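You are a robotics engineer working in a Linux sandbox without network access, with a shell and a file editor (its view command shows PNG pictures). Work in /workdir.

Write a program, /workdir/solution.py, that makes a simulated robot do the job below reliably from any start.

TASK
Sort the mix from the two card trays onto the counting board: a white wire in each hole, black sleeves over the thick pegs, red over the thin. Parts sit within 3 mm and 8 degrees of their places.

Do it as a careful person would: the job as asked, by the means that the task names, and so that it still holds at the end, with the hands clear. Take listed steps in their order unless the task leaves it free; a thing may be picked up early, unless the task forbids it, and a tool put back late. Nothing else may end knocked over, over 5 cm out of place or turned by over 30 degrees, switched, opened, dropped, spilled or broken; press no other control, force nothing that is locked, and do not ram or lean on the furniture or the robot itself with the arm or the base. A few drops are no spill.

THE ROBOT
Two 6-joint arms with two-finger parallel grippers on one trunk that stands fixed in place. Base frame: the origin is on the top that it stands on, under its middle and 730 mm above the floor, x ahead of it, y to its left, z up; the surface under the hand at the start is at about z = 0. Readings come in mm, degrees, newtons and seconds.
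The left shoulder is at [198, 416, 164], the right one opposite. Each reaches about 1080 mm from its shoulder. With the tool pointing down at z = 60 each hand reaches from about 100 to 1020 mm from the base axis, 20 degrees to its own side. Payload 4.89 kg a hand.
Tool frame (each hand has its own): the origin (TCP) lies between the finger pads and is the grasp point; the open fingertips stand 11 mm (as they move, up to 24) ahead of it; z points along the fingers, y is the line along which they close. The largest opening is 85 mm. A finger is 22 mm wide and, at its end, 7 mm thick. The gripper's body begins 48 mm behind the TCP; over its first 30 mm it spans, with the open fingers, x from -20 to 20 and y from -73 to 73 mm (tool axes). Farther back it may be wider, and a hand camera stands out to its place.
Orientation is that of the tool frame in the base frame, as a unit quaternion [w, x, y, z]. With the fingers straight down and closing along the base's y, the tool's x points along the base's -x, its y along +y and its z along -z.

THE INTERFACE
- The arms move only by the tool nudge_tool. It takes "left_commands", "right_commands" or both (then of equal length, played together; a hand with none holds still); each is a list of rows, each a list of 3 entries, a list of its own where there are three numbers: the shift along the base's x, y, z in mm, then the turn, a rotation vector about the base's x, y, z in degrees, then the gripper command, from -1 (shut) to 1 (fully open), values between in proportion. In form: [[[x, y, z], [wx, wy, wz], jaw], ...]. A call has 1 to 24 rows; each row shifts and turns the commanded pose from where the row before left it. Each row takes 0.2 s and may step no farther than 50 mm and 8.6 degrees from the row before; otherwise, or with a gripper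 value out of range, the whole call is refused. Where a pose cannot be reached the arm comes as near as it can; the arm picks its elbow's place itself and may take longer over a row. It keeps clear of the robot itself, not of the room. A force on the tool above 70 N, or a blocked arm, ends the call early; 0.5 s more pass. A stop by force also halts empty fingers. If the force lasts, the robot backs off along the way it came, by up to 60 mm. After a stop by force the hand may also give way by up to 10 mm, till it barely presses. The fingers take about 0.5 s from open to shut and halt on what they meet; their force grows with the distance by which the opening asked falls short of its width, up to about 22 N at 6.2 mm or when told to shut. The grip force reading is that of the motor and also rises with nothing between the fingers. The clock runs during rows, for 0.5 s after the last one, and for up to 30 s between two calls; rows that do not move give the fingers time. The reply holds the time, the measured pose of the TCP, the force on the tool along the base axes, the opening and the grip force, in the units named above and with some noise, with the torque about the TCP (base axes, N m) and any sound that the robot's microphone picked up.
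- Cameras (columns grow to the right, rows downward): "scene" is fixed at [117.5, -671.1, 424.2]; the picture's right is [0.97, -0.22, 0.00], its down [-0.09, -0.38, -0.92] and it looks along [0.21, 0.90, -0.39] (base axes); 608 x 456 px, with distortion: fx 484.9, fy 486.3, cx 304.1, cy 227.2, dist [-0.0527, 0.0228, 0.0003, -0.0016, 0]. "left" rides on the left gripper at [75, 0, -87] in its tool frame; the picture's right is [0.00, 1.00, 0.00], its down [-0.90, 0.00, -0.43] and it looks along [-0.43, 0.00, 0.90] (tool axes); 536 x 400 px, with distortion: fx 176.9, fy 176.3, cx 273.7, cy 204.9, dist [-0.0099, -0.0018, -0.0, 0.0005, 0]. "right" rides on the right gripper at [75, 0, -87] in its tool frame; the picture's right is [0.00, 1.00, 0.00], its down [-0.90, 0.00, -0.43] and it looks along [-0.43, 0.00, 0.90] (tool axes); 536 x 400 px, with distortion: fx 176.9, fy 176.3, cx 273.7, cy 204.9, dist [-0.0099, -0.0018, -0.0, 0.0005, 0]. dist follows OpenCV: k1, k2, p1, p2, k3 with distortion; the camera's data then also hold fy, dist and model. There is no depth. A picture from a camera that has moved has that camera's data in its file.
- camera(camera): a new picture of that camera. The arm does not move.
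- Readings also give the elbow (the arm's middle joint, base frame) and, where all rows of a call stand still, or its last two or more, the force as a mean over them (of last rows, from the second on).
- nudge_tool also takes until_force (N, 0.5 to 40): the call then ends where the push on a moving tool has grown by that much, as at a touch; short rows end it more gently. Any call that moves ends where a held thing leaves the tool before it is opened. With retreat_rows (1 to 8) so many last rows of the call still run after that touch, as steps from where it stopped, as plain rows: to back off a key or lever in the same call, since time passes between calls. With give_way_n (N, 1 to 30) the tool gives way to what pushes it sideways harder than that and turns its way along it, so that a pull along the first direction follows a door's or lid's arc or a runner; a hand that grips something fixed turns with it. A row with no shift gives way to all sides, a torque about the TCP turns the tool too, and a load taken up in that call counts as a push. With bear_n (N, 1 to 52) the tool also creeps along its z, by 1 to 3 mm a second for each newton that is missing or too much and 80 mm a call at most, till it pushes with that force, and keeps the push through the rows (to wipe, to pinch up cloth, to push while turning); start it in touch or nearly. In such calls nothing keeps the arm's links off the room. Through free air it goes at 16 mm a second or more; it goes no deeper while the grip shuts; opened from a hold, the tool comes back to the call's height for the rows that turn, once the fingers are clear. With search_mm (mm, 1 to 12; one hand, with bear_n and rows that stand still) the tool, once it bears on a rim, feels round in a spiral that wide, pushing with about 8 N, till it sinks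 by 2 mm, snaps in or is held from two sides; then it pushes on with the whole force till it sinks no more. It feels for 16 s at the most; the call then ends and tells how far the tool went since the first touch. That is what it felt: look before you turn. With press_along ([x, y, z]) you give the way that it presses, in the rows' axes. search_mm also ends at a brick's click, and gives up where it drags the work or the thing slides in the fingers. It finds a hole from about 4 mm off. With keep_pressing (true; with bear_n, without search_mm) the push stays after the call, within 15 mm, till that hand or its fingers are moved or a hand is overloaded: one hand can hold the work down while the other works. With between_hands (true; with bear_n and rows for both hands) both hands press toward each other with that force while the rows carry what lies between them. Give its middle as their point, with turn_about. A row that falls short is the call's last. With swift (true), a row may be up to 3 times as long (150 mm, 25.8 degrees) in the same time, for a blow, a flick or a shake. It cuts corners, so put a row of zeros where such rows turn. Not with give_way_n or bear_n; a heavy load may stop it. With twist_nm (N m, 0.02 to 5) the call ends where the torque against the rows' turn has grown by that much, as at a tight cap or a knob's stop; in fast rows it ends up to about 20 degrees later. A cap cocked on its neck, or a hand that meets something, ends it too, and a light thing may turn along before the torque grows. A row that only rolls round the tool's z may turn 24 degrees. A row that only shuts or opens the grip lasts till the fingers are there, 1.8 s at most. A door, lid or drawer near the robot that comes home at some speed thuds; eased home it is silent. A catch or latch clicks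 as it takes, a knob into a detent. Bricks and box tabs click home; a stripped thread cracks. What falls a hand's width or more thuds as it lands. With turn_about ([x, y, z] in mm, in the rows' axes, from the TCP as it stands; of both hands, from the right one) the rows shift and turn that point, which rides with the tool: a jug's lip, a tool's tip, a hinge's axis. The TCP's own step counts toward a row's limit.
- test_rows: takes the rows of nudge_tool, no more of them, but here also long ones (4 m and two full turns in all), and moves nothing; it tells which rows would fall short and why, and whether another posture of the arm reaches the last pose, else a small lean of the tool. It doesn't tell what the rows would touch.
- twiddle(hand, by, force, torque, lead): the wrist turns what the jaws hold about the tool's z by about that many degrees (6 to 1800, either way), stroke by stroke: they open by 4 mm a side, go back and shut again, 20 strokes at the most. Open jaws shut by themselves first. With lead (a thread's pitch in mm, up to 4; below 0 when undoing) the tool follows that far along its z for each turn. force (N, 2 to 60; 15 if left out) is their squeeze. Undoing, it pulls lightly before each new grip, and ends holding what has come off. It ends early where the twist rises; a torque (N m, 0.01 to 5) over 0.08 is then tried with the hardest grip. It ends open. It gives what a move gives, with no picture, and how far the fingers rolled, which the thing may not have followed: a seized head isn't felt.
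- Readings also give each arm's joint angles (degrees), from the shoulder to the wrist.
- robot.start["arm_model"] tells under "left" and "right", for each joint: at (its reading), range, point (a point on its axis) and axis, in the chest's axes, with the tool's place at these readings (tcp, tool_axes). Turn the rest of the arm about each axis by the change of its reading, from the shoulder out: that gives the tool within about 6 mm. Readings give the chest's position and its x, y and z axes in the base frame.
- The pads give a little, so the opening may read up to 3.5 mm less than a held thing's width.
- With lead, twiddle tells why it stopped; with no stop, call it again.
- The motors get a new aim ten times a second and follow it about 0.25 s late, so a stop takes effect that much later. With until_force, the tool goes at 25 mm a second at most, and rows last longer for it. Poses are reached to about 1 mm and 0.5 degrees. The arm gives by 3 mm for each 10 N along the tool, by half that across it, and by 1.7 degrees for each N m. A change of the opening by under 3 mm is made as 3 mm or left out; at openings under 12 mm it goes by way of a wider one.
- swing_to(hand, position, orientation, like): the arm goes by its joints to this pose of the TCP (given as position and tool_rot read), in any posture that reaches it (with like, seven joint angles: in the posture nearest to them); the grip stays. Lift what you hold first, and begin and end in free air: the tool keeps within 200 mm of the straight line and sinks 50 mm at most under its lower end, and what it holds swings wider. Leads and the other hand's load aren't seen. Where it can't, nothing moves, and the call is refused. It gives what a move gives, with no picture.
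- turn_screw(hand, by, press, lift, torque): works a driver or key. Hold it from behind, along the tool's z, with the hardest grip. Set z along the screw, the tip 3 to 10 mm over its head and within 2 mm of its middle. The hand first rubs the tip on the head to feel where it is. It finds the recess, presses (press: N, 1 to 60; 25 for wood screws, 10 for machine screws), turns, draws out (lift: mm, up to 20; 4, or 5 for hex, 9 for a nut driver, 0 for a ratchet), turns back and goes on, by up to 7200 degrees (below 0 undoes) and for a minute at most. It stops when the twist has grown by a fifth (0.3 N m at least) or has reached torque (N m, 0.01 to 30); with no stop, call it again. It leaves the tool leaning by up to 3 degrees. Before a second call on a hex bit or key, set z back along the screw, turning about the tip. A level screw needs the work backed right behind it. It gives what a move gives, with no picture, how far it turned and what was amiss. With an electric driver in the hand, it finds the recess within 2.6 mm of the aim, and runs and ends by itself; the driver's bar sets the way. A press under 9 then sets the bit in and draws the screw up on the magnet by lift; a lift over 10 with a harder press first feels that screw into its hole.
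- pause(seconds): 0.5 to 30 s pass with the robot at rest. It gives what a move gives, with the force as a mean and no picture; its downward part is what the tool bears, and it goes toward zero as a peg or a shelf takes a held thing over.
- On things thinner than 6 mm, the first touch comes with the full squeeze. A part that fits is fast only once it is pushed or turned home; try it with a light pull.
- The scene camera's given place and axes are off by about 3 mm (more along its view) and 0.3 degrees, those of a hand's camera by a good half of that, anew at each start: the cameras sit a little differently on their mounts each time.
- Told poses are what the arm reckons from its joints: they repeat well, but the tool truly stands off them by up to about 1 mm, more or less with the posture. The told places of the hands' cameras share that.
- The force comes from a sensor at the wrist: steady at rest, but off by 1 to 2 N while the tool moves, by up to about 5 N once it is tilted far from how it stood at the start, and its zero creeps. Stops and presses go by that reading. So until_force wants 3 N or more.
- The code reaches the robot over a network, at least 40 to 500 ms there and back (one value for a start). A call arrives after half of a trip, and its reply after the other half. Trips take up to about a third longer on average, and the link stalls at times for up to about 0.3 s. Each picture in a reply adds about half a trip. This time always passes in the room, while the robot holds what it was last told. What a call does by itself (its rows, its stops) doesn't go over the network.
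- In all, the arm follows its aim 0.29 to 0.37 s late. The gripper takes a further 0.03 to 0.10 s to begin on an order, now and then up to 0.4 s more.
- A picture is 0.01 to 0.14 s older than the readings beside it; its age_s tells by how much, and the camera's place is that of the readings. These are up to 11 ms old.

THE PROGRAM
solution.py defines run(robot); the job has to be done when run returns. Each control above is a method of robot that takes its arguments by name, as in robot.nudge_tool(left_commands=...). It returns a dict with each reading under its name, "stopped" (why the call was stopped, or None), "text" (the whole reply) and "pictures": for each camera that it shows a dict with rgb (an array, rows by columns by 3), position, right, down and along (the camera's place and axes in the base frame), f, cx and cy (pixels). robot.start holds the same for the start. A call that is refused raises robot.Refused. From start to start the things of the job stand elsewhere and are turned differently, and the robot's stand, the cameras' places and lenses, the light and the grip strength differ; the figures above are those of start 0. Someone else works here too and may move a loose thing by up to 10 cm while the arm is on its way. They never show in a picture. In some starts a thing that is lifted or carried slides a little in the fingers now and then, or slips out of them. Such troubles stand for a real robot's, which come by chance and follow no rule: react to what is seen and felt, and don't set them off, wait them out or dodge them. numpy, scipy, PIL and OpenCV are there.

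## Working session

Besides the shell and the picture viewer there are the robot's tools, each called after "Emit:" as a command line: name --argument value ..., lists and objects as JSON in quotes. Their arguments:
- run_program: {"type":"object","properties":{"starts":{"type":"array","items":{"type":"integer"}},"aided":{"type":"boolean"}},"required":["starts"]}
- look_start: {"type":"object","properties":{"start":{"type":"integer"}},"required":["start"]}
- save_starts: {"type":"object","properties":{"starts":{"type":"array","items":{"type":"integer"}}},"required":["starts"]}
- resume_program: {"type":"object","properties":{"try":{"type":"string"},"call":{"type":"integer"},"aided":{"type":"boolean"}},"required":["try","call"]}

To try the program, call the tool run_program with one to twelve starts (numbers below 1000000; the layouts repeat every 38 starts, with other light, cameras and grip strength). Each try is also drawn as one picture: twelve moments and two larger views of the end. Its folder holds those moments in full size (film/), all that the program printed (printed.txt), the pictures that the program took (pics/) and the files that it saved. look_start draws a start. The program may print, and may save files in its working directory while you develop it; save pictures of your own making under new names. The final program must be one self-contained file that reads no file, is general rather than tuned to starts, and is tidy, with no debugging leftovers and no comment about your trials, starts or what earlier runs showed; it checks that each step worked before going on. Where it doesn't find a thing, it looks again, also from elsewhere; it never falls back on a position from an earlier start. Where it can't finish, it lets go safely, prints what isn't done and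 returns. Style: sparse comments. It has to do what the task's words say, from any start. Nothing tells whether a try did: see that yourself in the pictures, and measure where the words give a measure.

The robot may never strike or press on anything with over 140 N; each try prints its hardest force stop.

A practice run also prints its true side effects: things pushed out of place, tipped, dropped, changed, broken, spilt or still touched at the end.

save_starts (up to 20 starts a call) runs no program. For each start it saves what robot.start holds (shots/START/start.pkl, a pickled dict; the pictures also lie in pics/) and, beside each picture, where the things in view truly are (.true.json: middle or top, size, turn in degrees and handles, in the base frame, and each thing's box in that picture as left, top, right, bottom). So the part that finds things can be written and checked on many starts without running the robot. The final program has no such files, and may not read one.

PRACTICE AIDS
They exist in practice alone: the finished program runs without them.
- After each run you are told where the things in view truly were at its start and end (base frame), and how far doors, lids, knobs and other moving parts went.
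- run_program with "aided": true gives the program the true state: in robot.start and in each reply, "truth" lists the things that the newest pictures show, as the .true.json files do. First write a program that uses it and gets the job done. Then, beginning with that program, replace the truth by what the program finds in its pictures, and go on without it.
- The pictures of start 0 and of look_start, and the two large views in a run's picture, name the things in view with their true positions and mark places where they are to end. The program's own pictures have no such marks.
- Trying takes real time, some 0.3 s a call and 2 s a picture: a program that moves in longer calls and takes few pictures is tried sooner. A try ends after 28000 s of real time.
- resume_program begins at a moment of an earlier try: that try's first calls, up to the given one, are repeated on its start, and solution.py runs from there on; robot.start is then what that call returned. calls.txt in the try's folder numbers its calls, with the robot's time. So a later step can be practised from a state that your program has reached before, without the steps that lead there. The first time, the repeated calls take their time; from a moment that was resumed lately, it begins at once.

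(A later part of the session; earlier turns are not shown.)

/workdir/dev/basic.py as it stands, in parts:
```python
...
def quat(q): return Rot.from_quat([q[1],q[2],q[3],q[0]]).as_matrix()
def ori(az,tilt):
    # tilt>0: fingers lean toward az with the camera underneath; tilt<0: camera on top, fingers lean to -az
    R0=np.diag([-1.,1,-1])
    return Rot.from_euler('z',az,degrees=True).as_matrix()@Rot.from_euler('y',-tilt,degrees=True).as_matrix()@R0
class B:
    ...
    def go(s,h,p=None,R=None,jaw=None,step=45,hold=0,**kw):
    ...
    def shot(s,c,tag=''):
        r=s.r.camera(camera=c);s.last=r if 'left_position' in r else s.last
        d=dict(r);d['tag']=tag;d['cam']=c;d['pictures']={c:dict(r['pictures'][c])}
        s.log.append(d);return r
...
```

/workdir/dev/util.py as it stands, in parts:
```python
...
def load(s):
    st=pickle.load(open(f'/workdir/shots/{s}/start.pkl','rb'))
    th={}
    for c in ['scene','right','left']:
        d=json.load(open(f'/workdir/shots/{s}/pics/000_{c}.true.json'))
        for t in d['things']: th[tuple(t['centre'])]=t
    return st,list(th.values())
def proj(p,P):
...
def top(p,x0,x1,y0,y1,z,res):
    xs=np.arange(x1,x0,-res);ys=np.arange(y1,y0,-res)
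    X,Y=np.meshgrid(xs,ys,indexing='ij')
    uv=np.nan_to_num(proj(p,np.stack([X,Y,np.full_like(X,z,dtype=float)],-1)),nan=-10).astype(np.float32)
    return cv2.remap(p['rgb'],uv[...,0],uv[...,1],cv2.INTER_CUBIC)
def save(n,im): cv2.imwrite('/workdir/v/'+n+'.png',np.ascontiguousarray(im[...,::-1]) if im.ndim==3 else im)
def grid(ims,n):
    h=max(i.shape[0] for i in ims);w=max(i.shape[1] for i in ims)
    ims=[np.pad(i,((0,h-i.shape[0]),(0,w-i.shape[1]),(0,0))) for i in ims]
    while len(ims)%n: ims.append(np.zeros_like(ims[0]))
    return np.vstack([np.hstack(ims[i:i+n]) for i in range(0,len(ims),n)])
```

View /workdir/v/a.png

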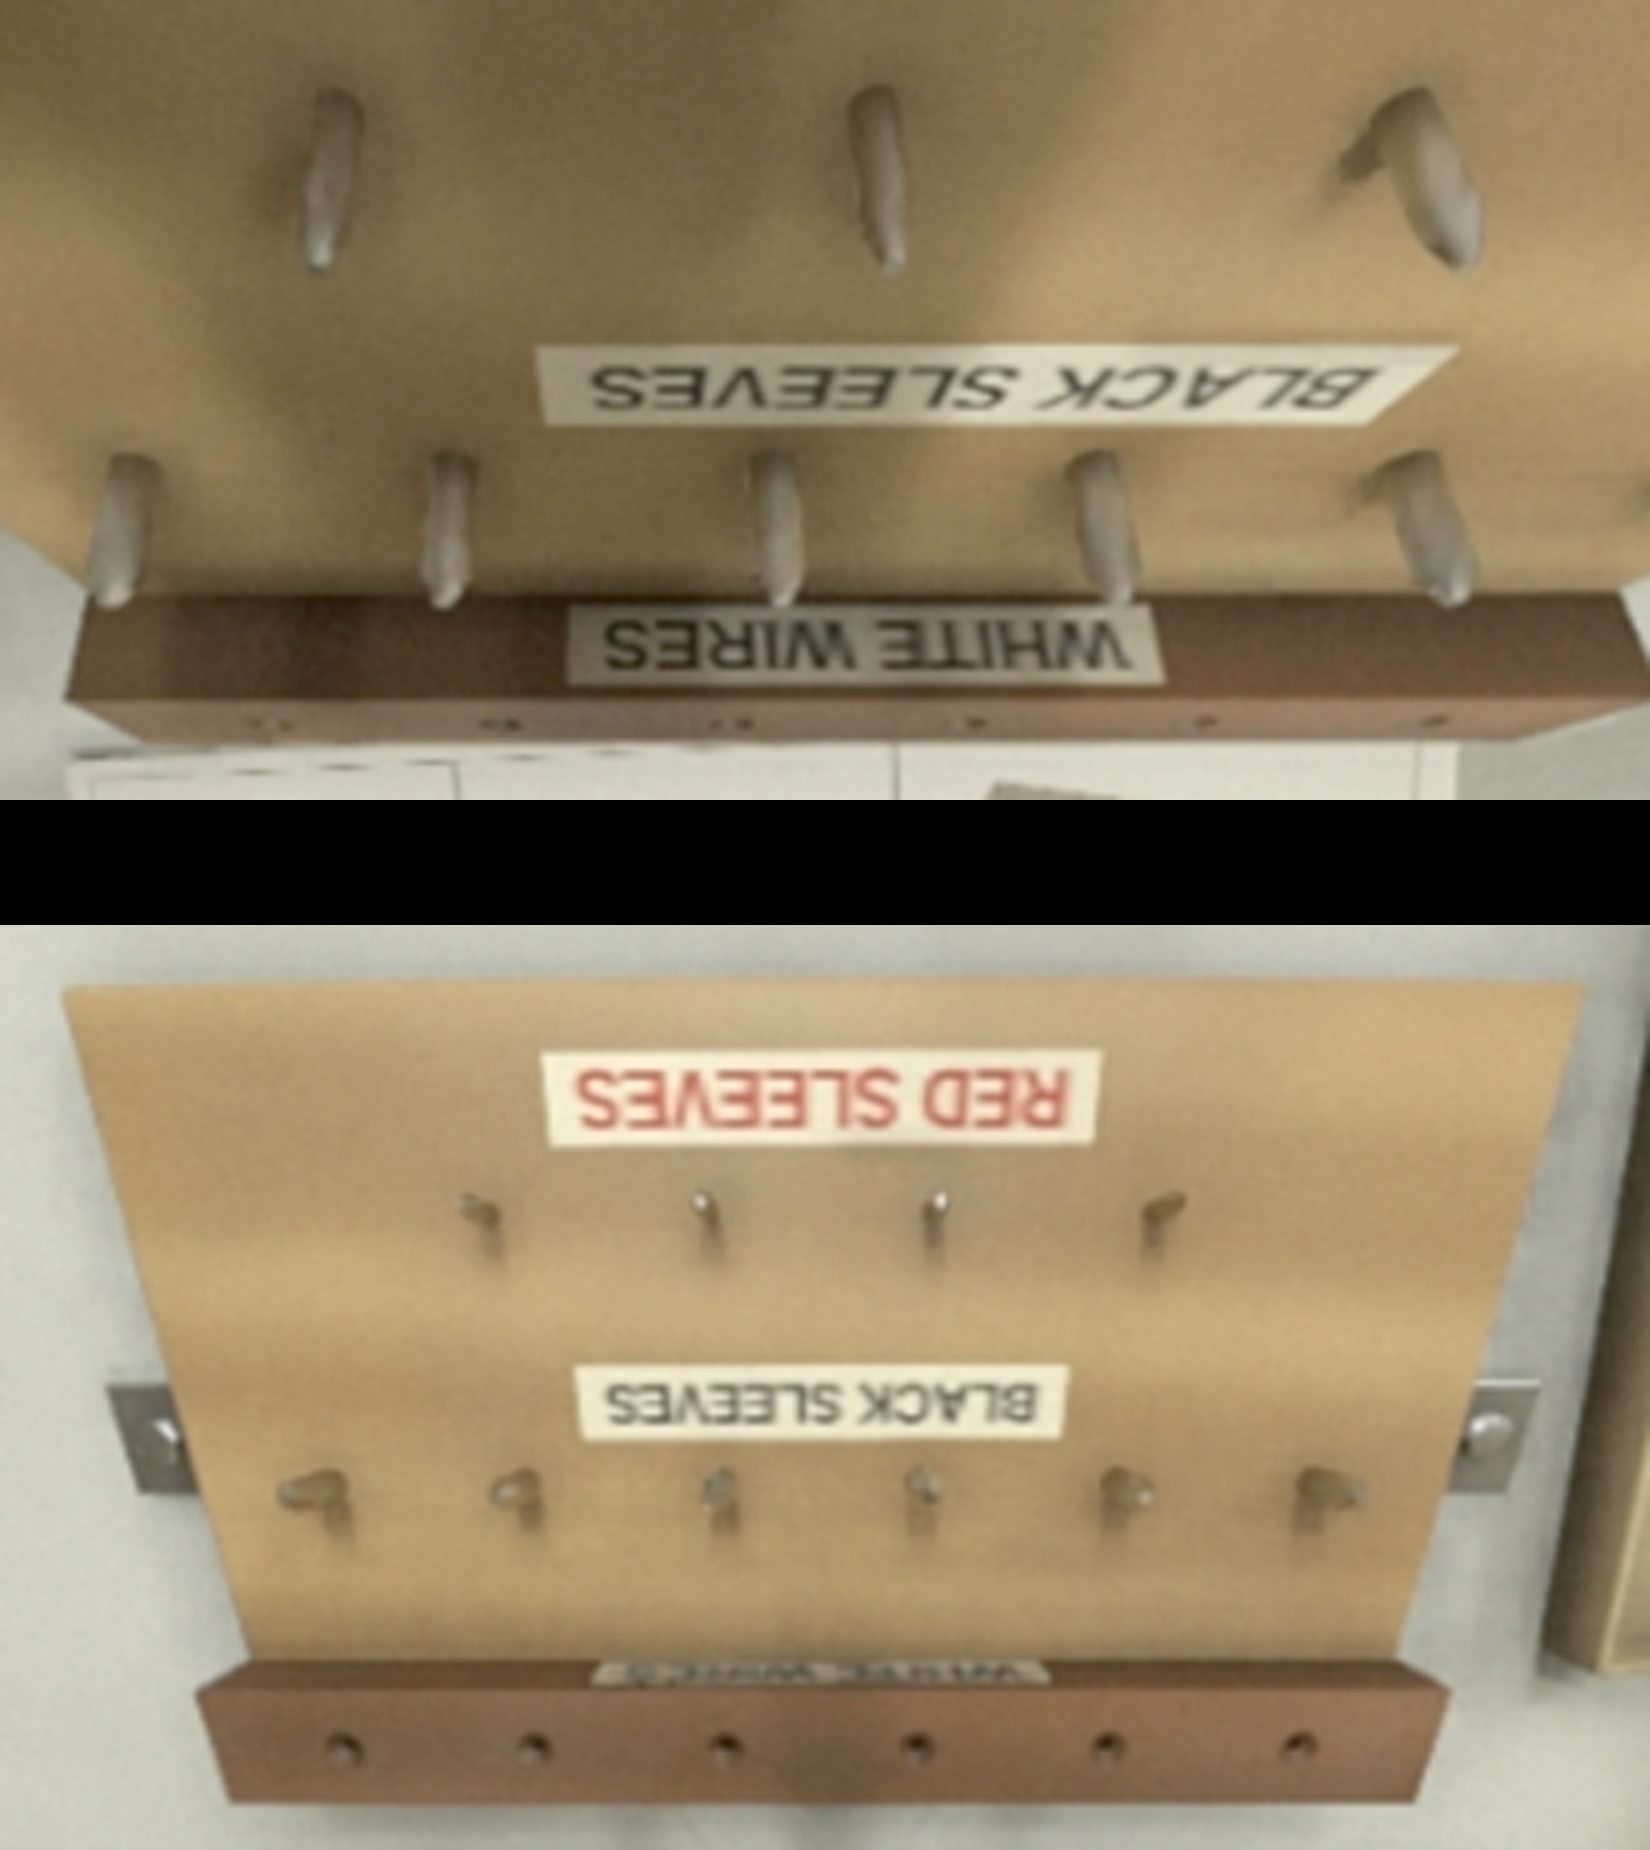

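View /workdir/v/b.png

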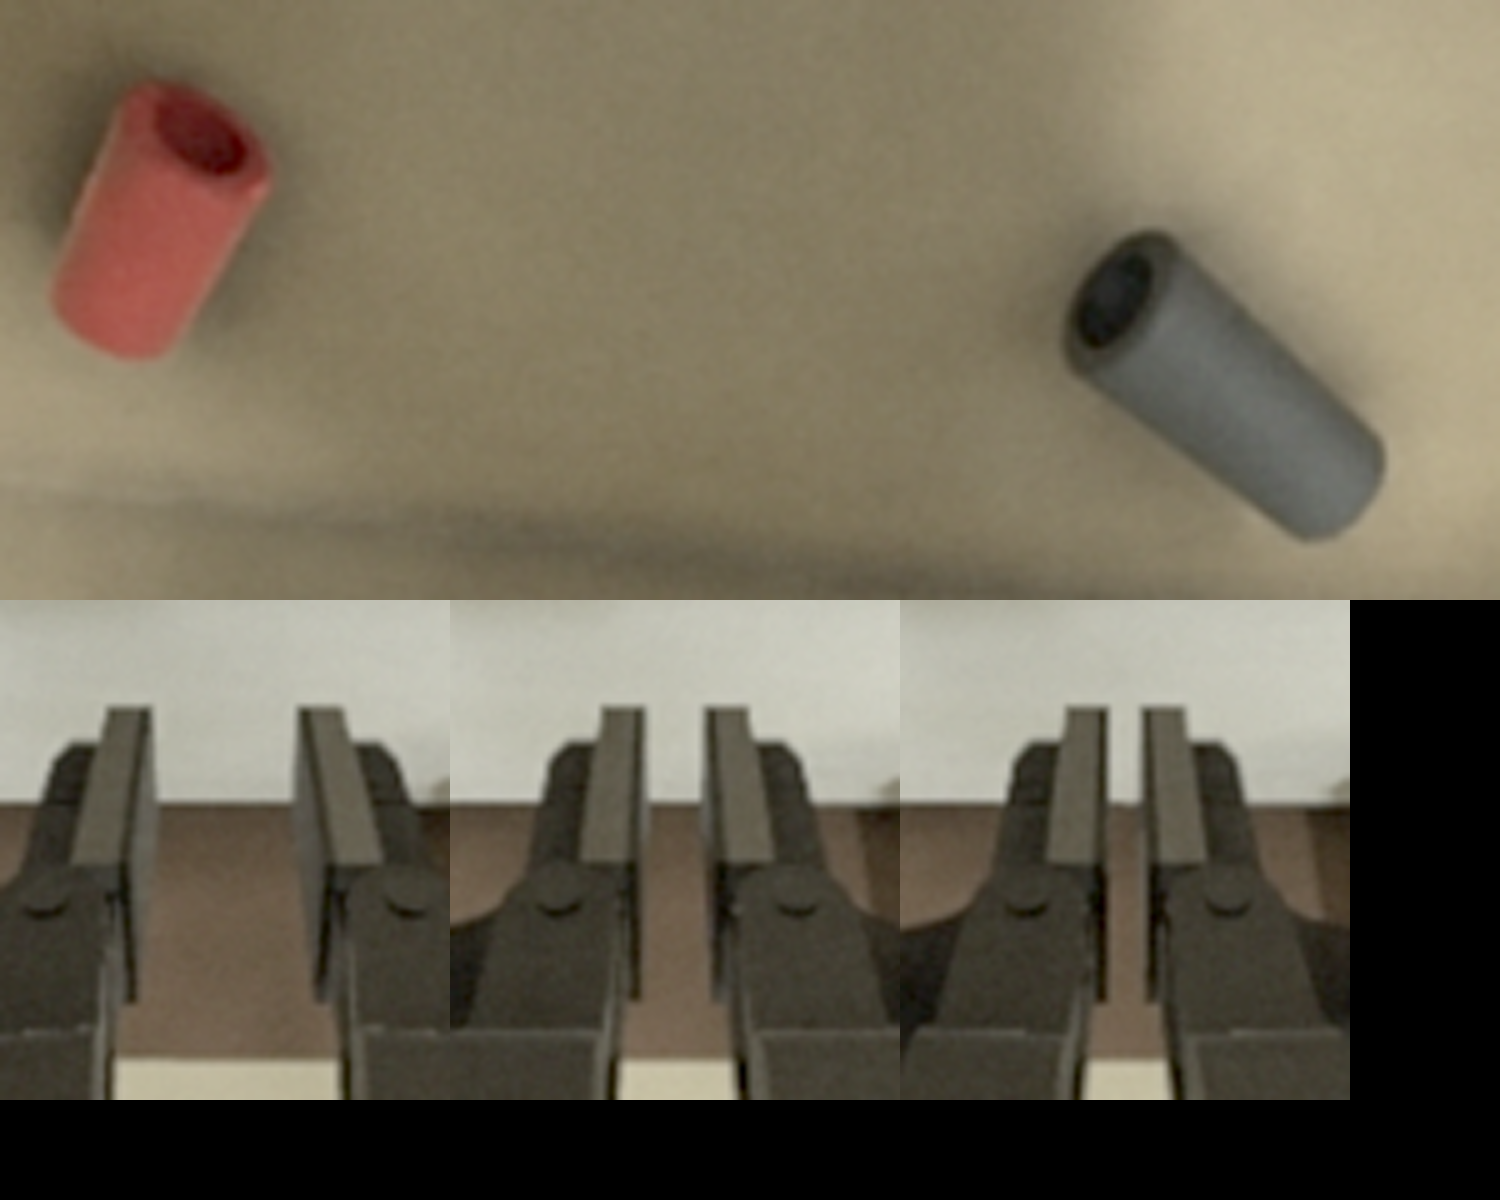

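```bash
cd /workdir/dev; cat > m1.py <<'E'
from util import *
from scipy.optimize import least_squares
L=pickle.load(open('../runs/004_start0/log.pkl','rb'))
P=[list(d['pictures'].values())[0] for d in L]
def px(i,u,v):
    if i==7: return (150+(u+.5)/5-.5,70+(v+.5)/5-.5)
    return (110+(u+.5)/5-.5,40+(v-925+.5)/5-.5)
pts={'blab nr':[(7,535,346),(4,574,1365)],'blab nl':[(7,1460,346),(4,1069,1365)],'blab fr':[(7,546,425),(4,583,1440)],'blab fl':[(7,1366,425),(4,1061,1440)],
'strip top nr':[(7,65,698),(4,195,1692)],'strip top fr':[(7,145,743),(4,232,1803)],'strip top fl':[(7,1515,741),(4,1415,1803)],'strip bot r':[(7,87,595),(4,250,1660)],'strip bot l':[(7,1620,592),(4,1400,1660)],
'h0':[(7,267,724),(4,345,1748)],'h2':[(7,735,724),(4,725,1748)],'h5':[(7,1432,721),(4,1300,1747)],
'b0tip':[(7,110,606),(4,284,1494)],'b2tip':[(7,783,604),(4,714,1496)],'b4tip':[(7,1455,604),(4,1147,1494)],
'r0tip':[(7,318,268),(4,466,1201)],'r1tip':[(7,892,268),(4,701,1200)],'r2tip':[(7,1466,266),(4,939,1200)]}
for k,o in pts.items():
    f=lambda X:np.concatenate([proj(P[i],X)-px(i,u,v) for i,u,v in o])
    r=least_squares(f,[380,200,20]);print(k,r.x.round(1),r.fun.round(1))
ims=[top(P[i],300,450,90,320,12,.25) for i in (1,3,4,6)]
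save('a',grid(ims,2))
E
python3 m1.py
```

```text
blab nr [361.1 150.6  15.2] [ 0.2 -0.  -0.3  0.1]
blab nl [361.9 249.1  14.2] [ 0.5 -0.1 -0.9  0.7]
blab fr [375.5 150.6  14.7] [ 0.2 -0.1 -0.4  0.1]
blab fl [375.7 249.6  14.4] [ 0.2 -0.  -0.3  0.2]
strip top nr [424.   67.1  33.4] [ 0. -0. -0. -0.]
strip top fr [450.8  67.1  33.8] [ 0.3 -0.1 -0.4 -0. ]
strip top fl [451.5 333.9  33.2] [ 0.2 -0.  -0.2  0.2]
strip bot r [423.4  67.6  14.8] [ 0.4 -0.1 -0.5 -0.1]
strip bot l [424.8 334.1  13.6] [ 0.5 -0.  -0.6  0.5]
h0 [437.   96.2  34. ] [ 0.3 -0.1 -0.3 -0. ]
h2 [437.  179.5  34.1] [-0.1  0.   0.1 -0. ]
h5 [437.1 304.6  33.5] [-0.  0.  0. -0.]
b0tip [382.7  97.9  35.3] [ 0.1 -0.  -0.2 -0. ]
b2tip [383.6 179.3  34.6] [ 0.4 -0.1 -0.6  0.2]
b4tip [383.8 261.5  34.5] [ 0.6 -0.1 -0.9  0.7]
r0tip [334.6 138.4  30.7] [ 0.5 -0.1 -1.2  0.1]
r1tip [334.8 178.9  30.6] [ 0.4 -0.1 -0.9  0.4]
r2tip [334.8 220.1  30.1] [ 0.2 -0.  -0.5  0.4]
```

View /workdir/v/a.png

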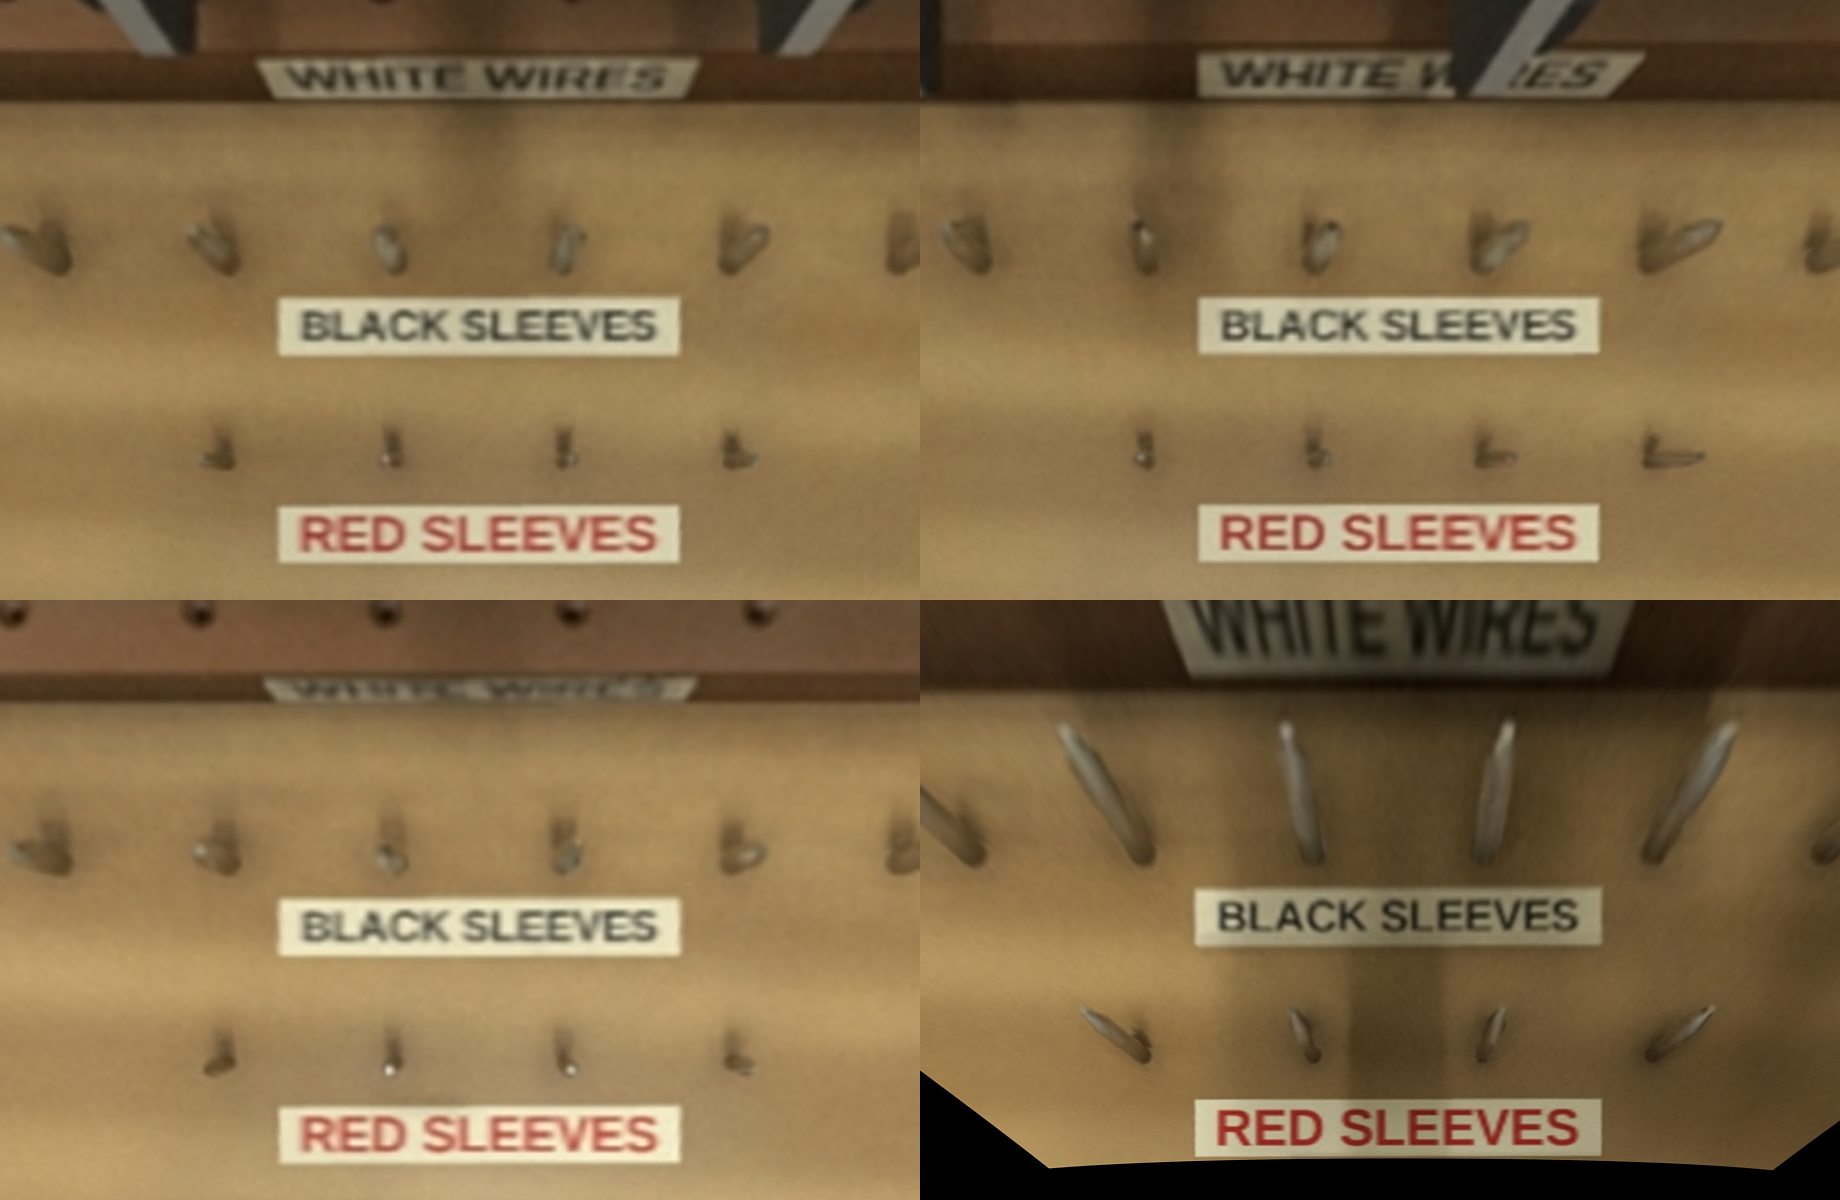

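```bash
cd /workdir/dev; cat > kin0.py <<'E'
import numpy as np
from basic import ori,quat
Z=np.array([0,0,1.])
def ik(h,p,R):
    s=1 if h=='right' else -1
    M=np.array([1,s,1.]);p=p*M;x=R[:,0]*M;z=R[:,2]*M
    W=p-242*z-np.array([60,-420,164.]);rho=np.hypot(*W[:2])
    if rho<134: return None
    q1=np.arctan2(W[1],W[0])-np.arcsin(134/rho)
    r=np.array([np.cos(q1),np.sin(q1),0]);l=np.cross(Z,r)
    q5=np.arccos(z@l);ph=np.arctan2(-z@r,-z[2]);u=r*np.cos(ph)-Z*np.sin(ph)
    V=W-100*u;a,b=V@r,V[2];c=(a*a+b*b-425**2-392**2)/(2*425*392)
    if abs(c)>1: return None
    q3=np.arccos(c);q2=np.arctan2(a,b)-np.arctan2(392*np.sin(q3),425+392*c)
    q6=np.arctan2(-x@np.cross(z,u),-x@u)
    return np.degrees([q1,q2,q3,q2+q3-ph,q5,q6]).round(0),round(rho)
if __name__=='__main__':
    print(ik('right',np.array([400,160,70.]),ori(0,45)),ik('left',np.array([207.5,920.1,332.3]),ori(0,0)))
    for h in ['left','right']:
      for t in [(335,263,35),(335,137,35),(385,305,40),(385,95,40),(438,305,65),(438,200,65)]:
        for az in [-60,-30,0,30,60]:
            R=ori(az+180,-60);print(h,t,az,ik(h,np.array(t)-20*R[:,2],R))
E
python3 kin0.py
cd ..; cat dev/basic.py > solution.py; cat >> solution.py <<'E'
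def run(robot):
    b=B(robot);h='right'
    b.go(h,[330,0,280]);b.shot(h)
    b.go(h,[300,60,200],ori(0,-20));b.shot(h)
    b.go(h,[260,140,200],ori(30,-20));b.shot(h)
    b.go(h,[260,-100,200],ori(-30,-30));b.shot(h)
    b.go(h,[330,0,300],ori(0,-45));b.shot(h)
    b.go(h,[380,60,200],ori(0,0))
    b.go(h,[380,120,200],ori(90,45))
    g='left'
    b.go(g,[450,700,330]);b.go(g,[400,450,300]);b.shot(g)
    b.go(g,[380,320,230],ori(0,0),jaw=-.8);b.shot(h);b.shot(g)
    b.go(g,[380,300,190],ori(0,0));b.shot(h)
    b.go(g,[380,320,130],ori(0,0));b.shot(h)
    b.go(g,[380,320,130],ori(-90,0));b.shot(h)
    b.go(g,[380,320,130],ori(45,0));b.shot(h)
    b.go(g,[380,320,130],ori(90,0));b.shot(h)
    b.go(g,[380,320,190],ori(90,0));b.shot(h)
    b.save()
E
```

```text
(array([ 61.,  37., 105., 167., 128.,  52.]), 604) (array([-88.,   2.,  90.,  92.,  90., -88.]), 521)
left (335, 263, 35) -60 (array([-67., -39., 170.,  84.,  47.,  33.]), 166)
left (335, 263, 35) -30 None
left (335, 263, 35) 0 (array([  18.,   89.,  168.,  316.,  106., -171.]), 164)
left (335, 263, 35) 30 (array([  45.,   36.,  158.,  218.,  147., -118.]), 282)
left (335, 263, 35) 60 (array([ 45.,  17., 141., 133., 147., -61.]), 389)
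left (335, 137, 35) -60 (array([-19.,  98., 176., 292.,  32., 112.]), 183)
left (335, 137, 35) -30 (array([ 19.,  71., 164., 295.,  81., 175.]), 187)
left (335, 137, 35) 0 (array([  53.,   44.,  152.,  243.,  133., -147.]), 287)
left (335, 137, 35) 30 (array([ 59.,  26., 140., 167., 150., -91.]), 404)
left (335, 137, 35) 60 (array([ 56.,  26., 119., 108., 141., -46.]), 506)
left (385, 305, 40) -60 (array([-57., -10., 163., 115.,  40.,  44.]), 227)
left (385, 305, 40) -30 None
left (385, 305, 40) 0 (array([-13., 106., 170., 334.,  79., 173.]), 151)
left (385, 305, 40) 30 (array([  30.,   44.,  158.,  243.,  139., -139.]), 262)
left (385, 305, 40) 60 (array([ 35.,  20., 144., 156., 150., -80.]), 377)
left (385, 95, 40) -60 (array([ -2.,  46., 160., 246.,  40., 137.]), 248)
left (385, 95, 40) -30 (array([ 26.,  50., 155., 265.,  86., 178.]), 248)
left (385, 95, 40) 0 (array([  50.,   40.,  144.,  233.,  132., -149.]), 339)
left (385, 95, 40) 30 (array([ 57.,  30., 131., 167., 150., -97.]), 457)
left (385, 95, 40) 60 (array([ 54.,  30., 110., 105., 142., -48.]), 563)
left (438, 305, 65) -60 (array([-46.,  -4., 156., 127.,  34.,  60.]), 277)
left (438, 305, 65) -30 None
left (438, 305, 65) 0 (array([ -8.,  59., 167., 285.,  83., 176.]), 190)
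left (438, 305, 65) 30 (array([  24.,   35.,  153.,  233.,  135., -145.]), 292)
left (438, 305, 65) 60 (array([ 31.,  20., 139., 158., 150., -89.]), 409)
left (438, 200, 65) -60 (array([-25.,  16., 162., 186.,  30.,  99.]), 266)
left (438, 200, 65) -30 (array([ -9.,  50., 165., 268.,  57., 158.]), 210)
left (438, 200, 65) 0 (array([  25.,   39.,  154.,  251.,  112., -167.]), 267)
left (438, 200, 65) 30 (array([  41.,   29.,  142.,  201.,  145., -125.]), 380)
left (438, 200, 65) 60 (array([ 42.,  23., 124., 127., 148., -67.]), 493)
right (335, 263, 35) -60 None
right (335, 263, 35) -30 (array([ 75.,  57.,  62.,  95., 147., -62.]), 800)
right (335, 263, 35) 0 (array([  75.,   52.,   89.,  165.,  147., -119.]), 685)
right (335, 263, 35) 30 (array([  69.,   50.,  104.,  207.,  123., -158.]), 575)
right (335, 263, 35) 60 (array([ 56.,  48., 113., 221.,  87., 178.]), 513)
right (335, 137, 35) -60 (array([ 68.,  53.,  64.,  70., 133., -33.]), 771)
right (335, 137, 35) -30 (array([ 72.,  43.,  92., 115., 148., -67.]), 675)
right (335, 137, 35) 0 (array([  71.,   43.,  112.,  184.,  145., -124.]), 559)
right (335, 137, 35) 30 (array([  63.,   44.,  124.,  224.,  118., -162.]), 450)
right (335, 137, 35) 60 (array([ 46.,  44., 132., 235.,  78., 173.]), 395)
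right (385, 305, 40) -60 None
right (385, 305, 40) -30 (array([ 72.,  64.,  49.,  92., 148., -67.]), 848)
right (385, 305, 40) 0 (array([  72.,   56.,   79.,  163.,  145., -123.]), 732)
right (385, 305, 40) 30 (array([  66.,   53.,   94.,  202.,  120., -160.]), 625)
right (385, 305, 40) 60 (array([ 55.,  50., 103., 213.,  85., 177.]), 569)
right (385, 95, 40) -60 (array([ 63.,  49.,  72.,  78., 137., -38.]), 742)
right (385, 95, 40) -30 (array([ 66.,  40.,  99., 129., 149., -77.]), 641)
right (385, 95, 40) 0 (array([  64.,   42.,  117.,  196.,  141., -134.]), 524)
right (385, 95, 40) 30 (array([  54.,   43.,  129.,  230.,  110., -168.]), 422)
right (385, 95, 40) 60 (array([ 36.,  42., 135., 235.,  69., 167.]), 382)
right (438, 305, 65) -60 None
right (438, 305, 65) -30 (array([ 69.,  64.,  46.,  95., 149., -73.]), 858)
right (438, 305, 65) 0 (array([  68.,   56.,   76.,  165.,  143., -129.]), 741)
right (438, 305, 65) 30 (array([  61.,   52.,   92.,  199.,  117., -163.]), 638)
right (438, 305, 65) 60 (array([ 50.,  49., 100., 208.,  82., 175.]), 591)
right (438, 200, 65) -60 (array([ 63.,  66.,  34.,  57., 137., -38.]), 858)
right (438, 200, 65) -30 (array([ 66.,  50.,  75., 115., 149., -78.]), 756)
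right (438, 200, 65) 0 (array([  64.,   47.,   96.,  181.,  141., -134.]), 638)
right (438, 200, 65) 30 (array([  56.,   45.,  110.,  212.,  112., -166.]), 538)
right (438, 200, 65) 60 (array([ 42.,  43., 116., 218.,  75., 171.]), 499)
```

Emit:
run_program --starts '[0]' --aided true

```text
start 0: the program ran to its end; ended at 46 s after 30 calls; force stops 0; side effects: none; picture: runs/005_start0/film.png
truly, at the start (base frame, mm): white wire offcut middle [288.0, 544.0, 13.0], turned -169.0 degrees; black rubber sleeve middle [352.0, 556.0, 10.0], turned -150.0 degrees; red plastic sleeve middle [365.0, 493.0, 8.0], turned -150.0 degrees; white wire offcut middle [296.0, 480.0, 13.0], turned 8.0 degrees; black rubber sleeve middle [374.0, 426.0, 10.0], turned -150.0 degrees; black rubber sleeve middle [227.0, 503.0, 10.0], turned -150.0 degrees; white wire offcut middle [311.0, 416.0, 13.0], turned -170.0 degrees; red plastic sleeve middle [239.0, 426.0, 8.0], turned -150.0 degrees; red plastic sleeve middle [248.0, -78.0, 8.0], turned 7.0 degrees; white wire offcut middle [311.0, -95.0, 13.0], turned 7.0 degrees; black rubber sleeve middle [372.0, -130.0, 10.0], turned 7.0 degrees; black rubber sleeve middle [233.0, -144.0, 10.0], turned 7.0 degrees; white wire offcut middle [300.0, -160.0, 13.0], turned 167.0 degrees; red plastic sleeve middle [356.0, -207.0, 8.0], turned 7.0 degrees; white wire offcut middle [284.0, -220.0, 13.0], turned -10.0 degrees; black rubber sleeve middle [220.0, -211.0, 10.0], turned 7.0 degrees
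truly, at the end (base frame, mm): white wire offcut middle [288.0, 544.0, 13.0], turned -169.0 degrees; black rubber sleeve middle [352.0, 556.0, 10.0], turned -150.0 degrees; red plastic sleeve middle [365.0, 493.0, 8.0], turned -150.0 degrees; white wire offcut middle [296.0, 480.0, 13.0], turned 8.0 degrees; black rubber sleeve middle [374.0, 426.0, 10.0], turned -150.0 degrees; black rubber sleeve middle [227.0, 503.0, 10.0], turned -150.0 degrees; white wire offcut middle [311.0, 416.0, 13.0], turned -170.0 degrees; red plastic sleeve middle [239.0, 426.0, 8.0], turned -150.0 degrees; red plastic sleeve middle [248.0, -78.0, 8.0], turned 7.0 degrees; white wire offcut middle [311.0, -95.0, 13.0], turned 7.0 degrees; black rubber sleeve middle [372.0, -130.0, 10.0], turned 7.0 degrees; black rubber sleeve middle [233.0, -144.0, 10.0], turned 7.0 degrees; white wire offcut middle [300.0, -160.0, 13.0], turned 167.0 degrees; red plastic sleeve middle [356.0, -207.0, 8.0], turned 7.0 degrees; white wire offcut middle [284.0, -220.0, 13.0], turned -10.0 degrees; black rubber sleeve middle [220.0, -211.0, 10.0], turned 7.0 degrees
right t 1.7 to [330.   0. 280.] err [-0.4 -0.2  0.3] [ 0.11 -0.23  0.  ] F [1.2, -0.3, 0.0] w 85.3 0.0 None [] [41.8, -0.9, 0.0, 100.7, 100.2, 90.1, 41.8]
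right t 3.9 to [300.  60. 200.] err [ 0.6  0.4 -0.3] [-0.23  0.15  0.04] F [0.7, 0.0, 0.6] w 85.3 0.1 None [] [42.7, 13.1, 0.0, 95.4, 93.3, 76.7, 40.9]
right t 6.3 to [260. 140. 200.] err [-0.4  0.2 -0.3] [-0.26  0.22  0.29] F [0.3, -0.5, -0.1] w 85.3 0.0 None [] [54.0, 23.9, 0.0, 80.0, 85.1, 82.0, 22.5]
right t 9.5 to [ 260. -100.  200.] err [-0.1  0.1 -0.1] [ 0.29 -0.16 -0.58] F [-0.2, 1.1, 0.5] w 85.3 0.0 None [] [20.6, -11.8, 0.0, 122.2, 90.8, 66.9, 47.0]
right t 12.1 to [330.   0. 300.] err [-0.1  0.4 -0.2] [-0.02 -0.48  0.26] F [-0.1, 1.5, -0.1] w 85.3 0.1 None [] [31.1, 17.4, 0.0, 77.4, 54.6, 69.0, 23.1]
right t 14.9 to [380.  60. 200.] err [-0.1 -0.5  0.6] [-0.11  0.46 -0.23] F [0.2, -0.1, -0.3] w 85.3 0.1 None [] [42.7, 12.8, 0.0, 97.3, 109.7, 89.8, 43.0]
right t 18.3 to [380. 120. 200.] err [0.2 0.3 0.5] [-0.03 -0.17  0.19] F [-0.8, 1.5, 1.8] w 85.3 0.1 None [] [33.1, 11.6, 0.0, 119.2, 159.5, 53.6, -47.6]
left t 21.8 to [450. 700. 330.] err [ 0.3  1.  -0.2] [0. 0. 0.] F [-0.7, 0.4, -0.3] w 85.3 0.0 None [] [-51.9, -4.0, 0.0, 96.4, 92.4, 90.0, -52.0]
left t 24.8 to [400. 450. 300.] err [ 0.4 -0.2 -0.1] [0. 0. 0.] F [0.0, 0.6, -0.4] w 85.3 0.2 None [] [-28.1, -24.7, 0.0, 115.9, 91.2, 90.0, -28.1]
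left t 27.2 to [380. 320. 230.] err [-0.1 -0.4  0.4] [ 0.   -0.11  0.11] F [-0.3, 0.1, 0.3] w 7.6 0.1 None [] [-6.1, -24.6, 0.0, 126.1, 101.6, 90.0, -6.1]
left t 29.6 to [380. 300. 190.] err [ 0.   0.4 -1. ] [0.   0.34 0.11] F [-0.2, 0.7, -0.1] w 7.6 0.1 None [] [-2.5, -21.3, 0.0, 130.4, 108.8, 90.0, -2.5]
left t 31.5 to [380. 320. 130.] err [-0.4  0.   0.8] [-0.34 -0.23 -0.34] F [0.1, 0.1, -0.2] w 7.6 0.1 None [] [-6.5, -18.4, 0.0, 138.2, 119.9, 89.7, -6.9]
left t 35.3 to [380. 320. 130.] err [ 0.1  0.  -0.4] [-0.24 -0.08  0.16] F [0.0, 0.3, 0.1] w 7.6 0.1 None [] [-6.3, -18.1, 0.0, 138.2, 120.1, 89.8, -96.2]
left t 40.3 to [380. 320. 130.] err [ 0.2  0.2 -0.9] [0.12 0.3  0.03] F [0.2, 0.2, -0.5] w 7.6 0.1 None [] [-6.0, -17.8, 0.0, 137.9, 119.9, 90.2, 39.0]
left t 43.1 to [380. 320. 130.] err [0.1 0.1 0.9] [0.   0.   0.08] F [0.0, 0.6, -0.9] w 7.6 0.0 None [] [-6.2, -18.2, 0.0, 138.0, 119.7, 90.0, 83.9]
left t 45.1 to [380. 320. 190.] err [-0.6 -0.2 -1. ] [-0.   -0.16  0.  ] F [0.0, 0.3, -0.8] w 7.6 0.1 None [] [-6.2, -22.9, 0.0, 131.4, 108.6, 90.0, 83.8]
```

```bash
cd /workdir/dev; cat > show.py <<'E'
import sys
from util import *
L=pickle.load(open(sys.argv[1]+'/log.pkl','rb'))
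idx=eval(sys.argv[2]) if len(sys.argv)>2 else range(len(L))
ims=[]
for i in idx:
    d=L[i];im=list(d['pictures'].values())[0]['rgb'][:400,:536].copy()
    cv2.putText(im,f"{i} {d['cam']} {d['tag']}",(3,15),0,.5,(255,255,0),1);ims.append(im)
save('a',grid(ims,3))
E
python3 show.py ../runs/005_start0
```

```text
(no output)
```

View /workdir/v/a.png

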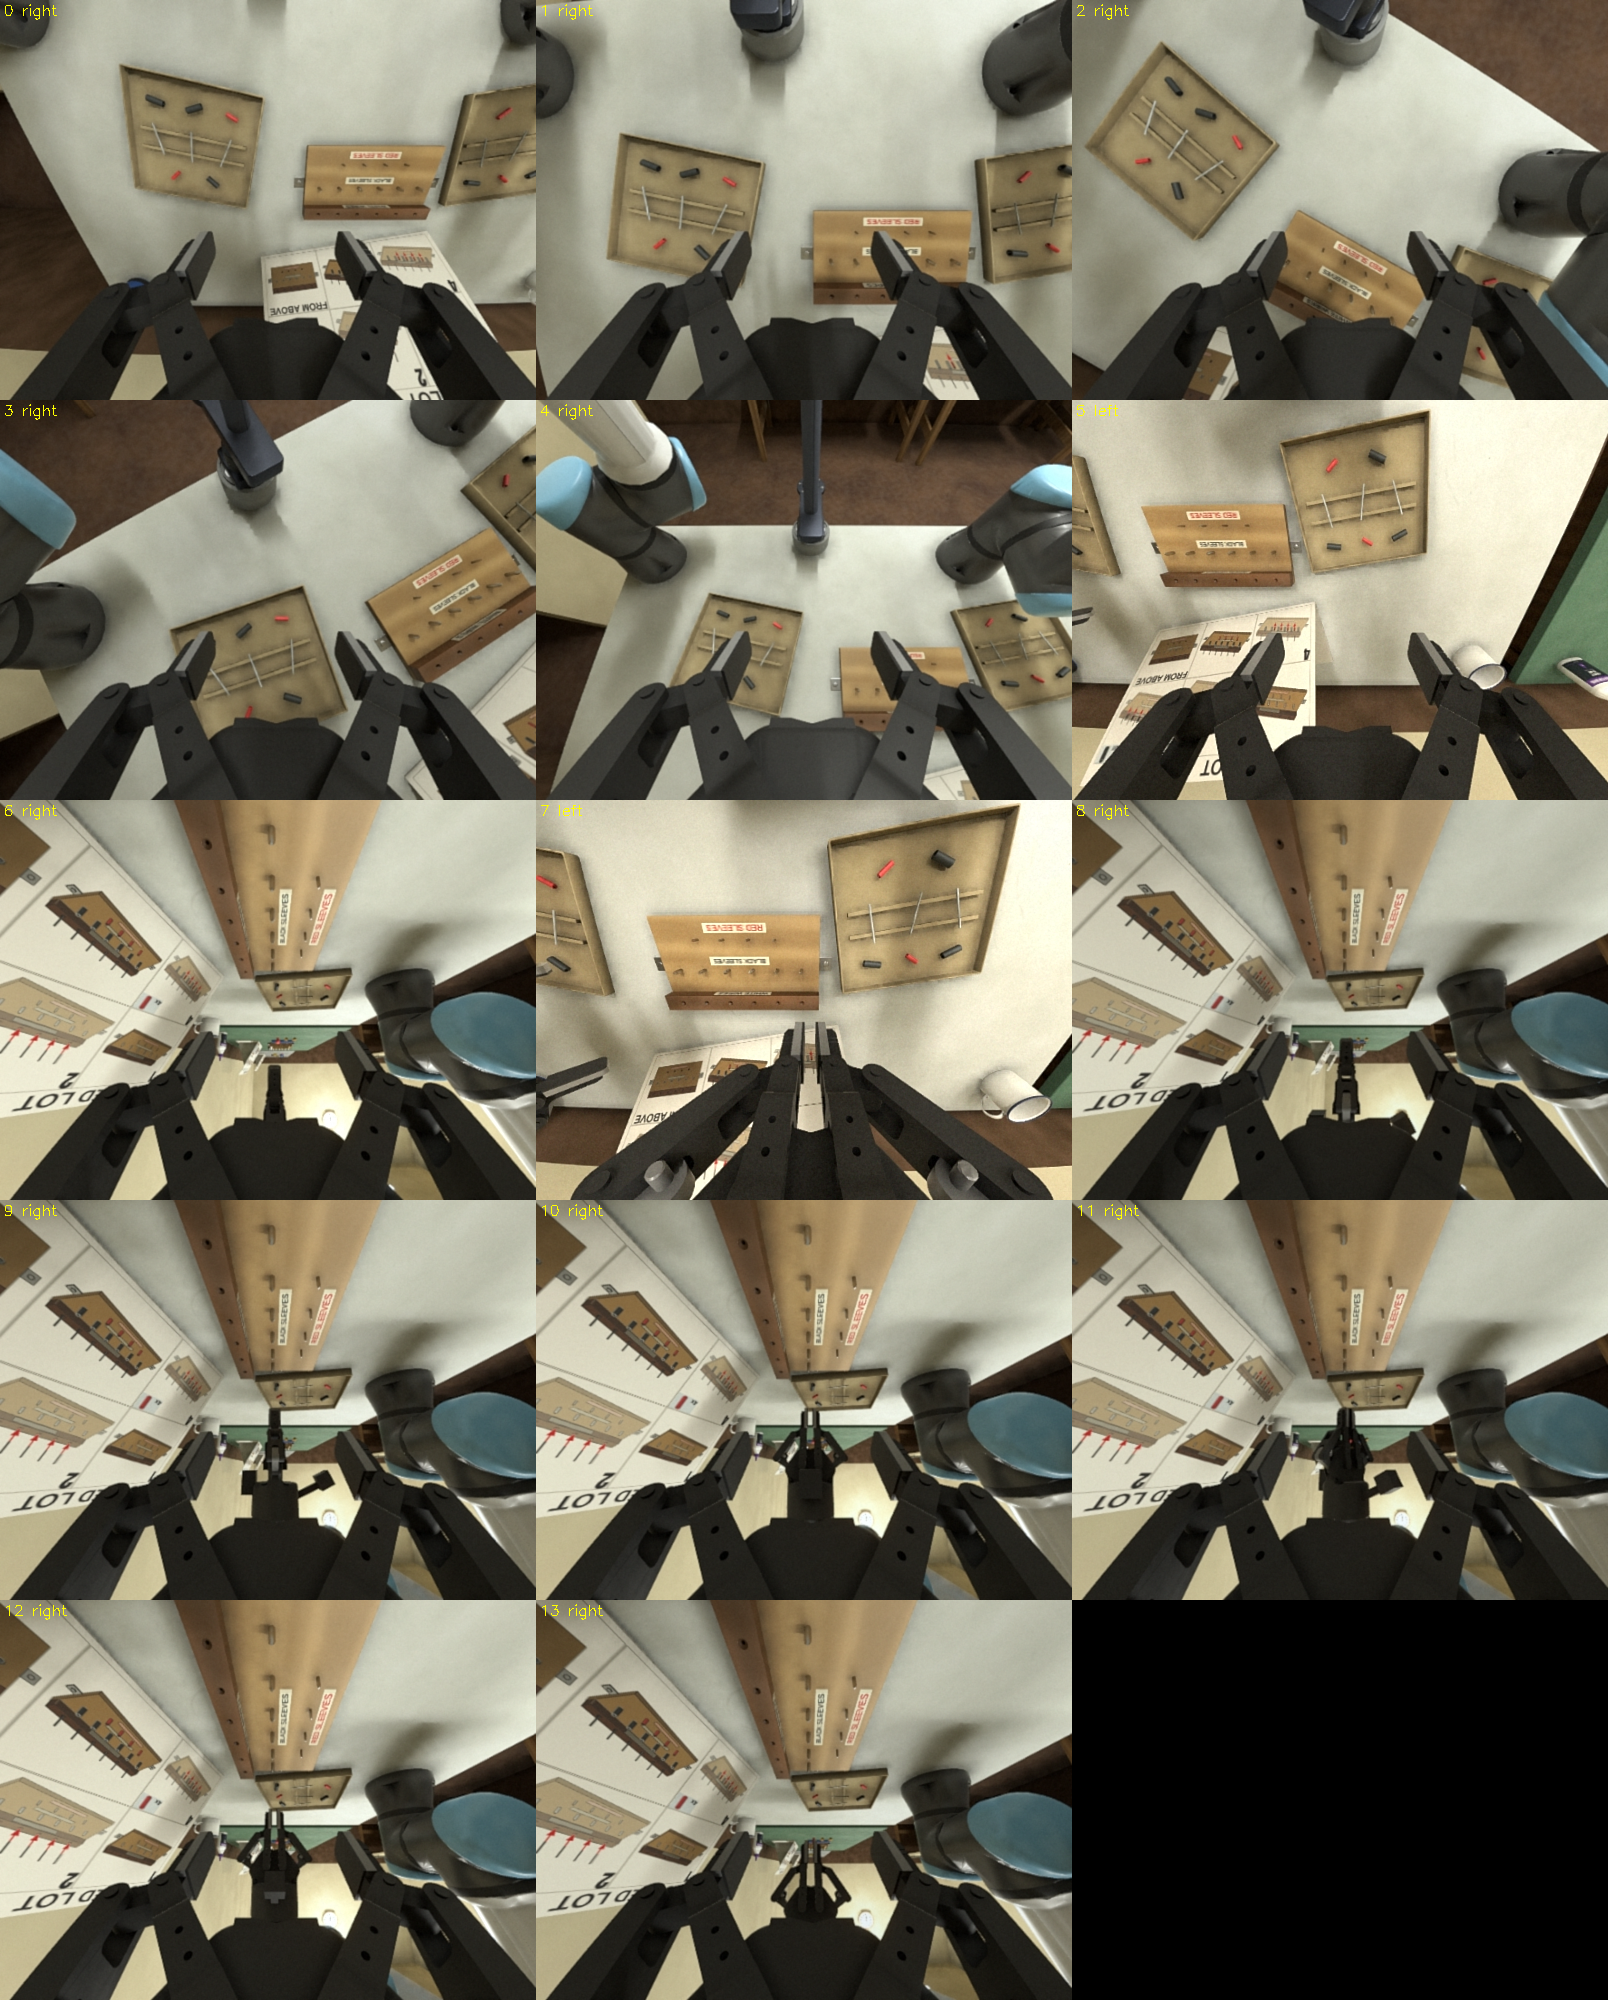

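```bash
cd /workdir/dev; cat > m2.py <<'E'
from util import *
from basic import quat
L=pickle.load(open('../runs/005_start0/log.pkl','rb'))
def plane(p,o,a,b,ra,rb,res,step=20,g=.55):
    A,Bb=np.meshgrid(np.arange(*ra,res),np.arange(*rb,res))
    uv=np.nan_to_num(proj(p,np.array(o)+A[...,None]*np.array(a)+Bb[...,None]*np.array(b)),nan=-10).astype(np.float32)
    im=cv2.remap(p['rgb'],uv[...,0],uv[...,1],cv2.INTER_CUBIC);im=(255*(im/255.)**g).astype(np.uint8)
    for v in range(int(np.ceil(ra[0]/step))*step,ra[1],step):
        x=int((v-ra[0])/res);im[::4,x]=(255,255,0);cv2.putText(im,str(v),(x+1,10),0,.35,(255,0,255),1)
    for v in range(int(np.ceil(rb[0]/step))*step,rb[1],step):
        y=int((v-rb[0])/res);im[y,::4]=(255,255,0);cv2.putText(im,str(v),(0,y+10),0,.35,(255,0,255),1)
    return im
if __name__=='__main__':
  ims=[]
  for i,k in [(9,0),(10,1)]:
    d=L[i];R=quat(d['left_tool_rot']);ims.append(plane(d['pictures']['right'],d['left_position'],R[:,k],R[:,2],(-80,120),(-150,40),.33))
  ims.append(plane(L[7]['pictures']['left'],[0,0,4],[0,1,0],[1,0,0],(330,650),(140,450),.5,g=1))
  ims.append(plane(L[0]['pictures']['right'],[0,0,4],[0,1,0],[1,0,0],(-320,0),(150,460),.5,g=1))
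  for s in [0,3]:
    st,_=load(s);ims.append(plane(st['pictures']['scene'],[0,0,0],[1,0,0],[0,0,-1],(-200,150),(-350,20),.6))
  save('a',grid(ims,3))
E
python3 m2.py
```

```text
Traceback (most recent call last):
  File "/workdir/dev/m2.py", line 16, in <module>
    d=L[i];R=quat(d['left_tool_rot']);ims.append(plane(d['pictures']['right'],d['left_position'],R[:,k],R[:,2],(-80,120),(-150,40),.33))
                  ~^^^^^^^^^^^^^^^^^
KeyError: 'left_tool_rot'
```

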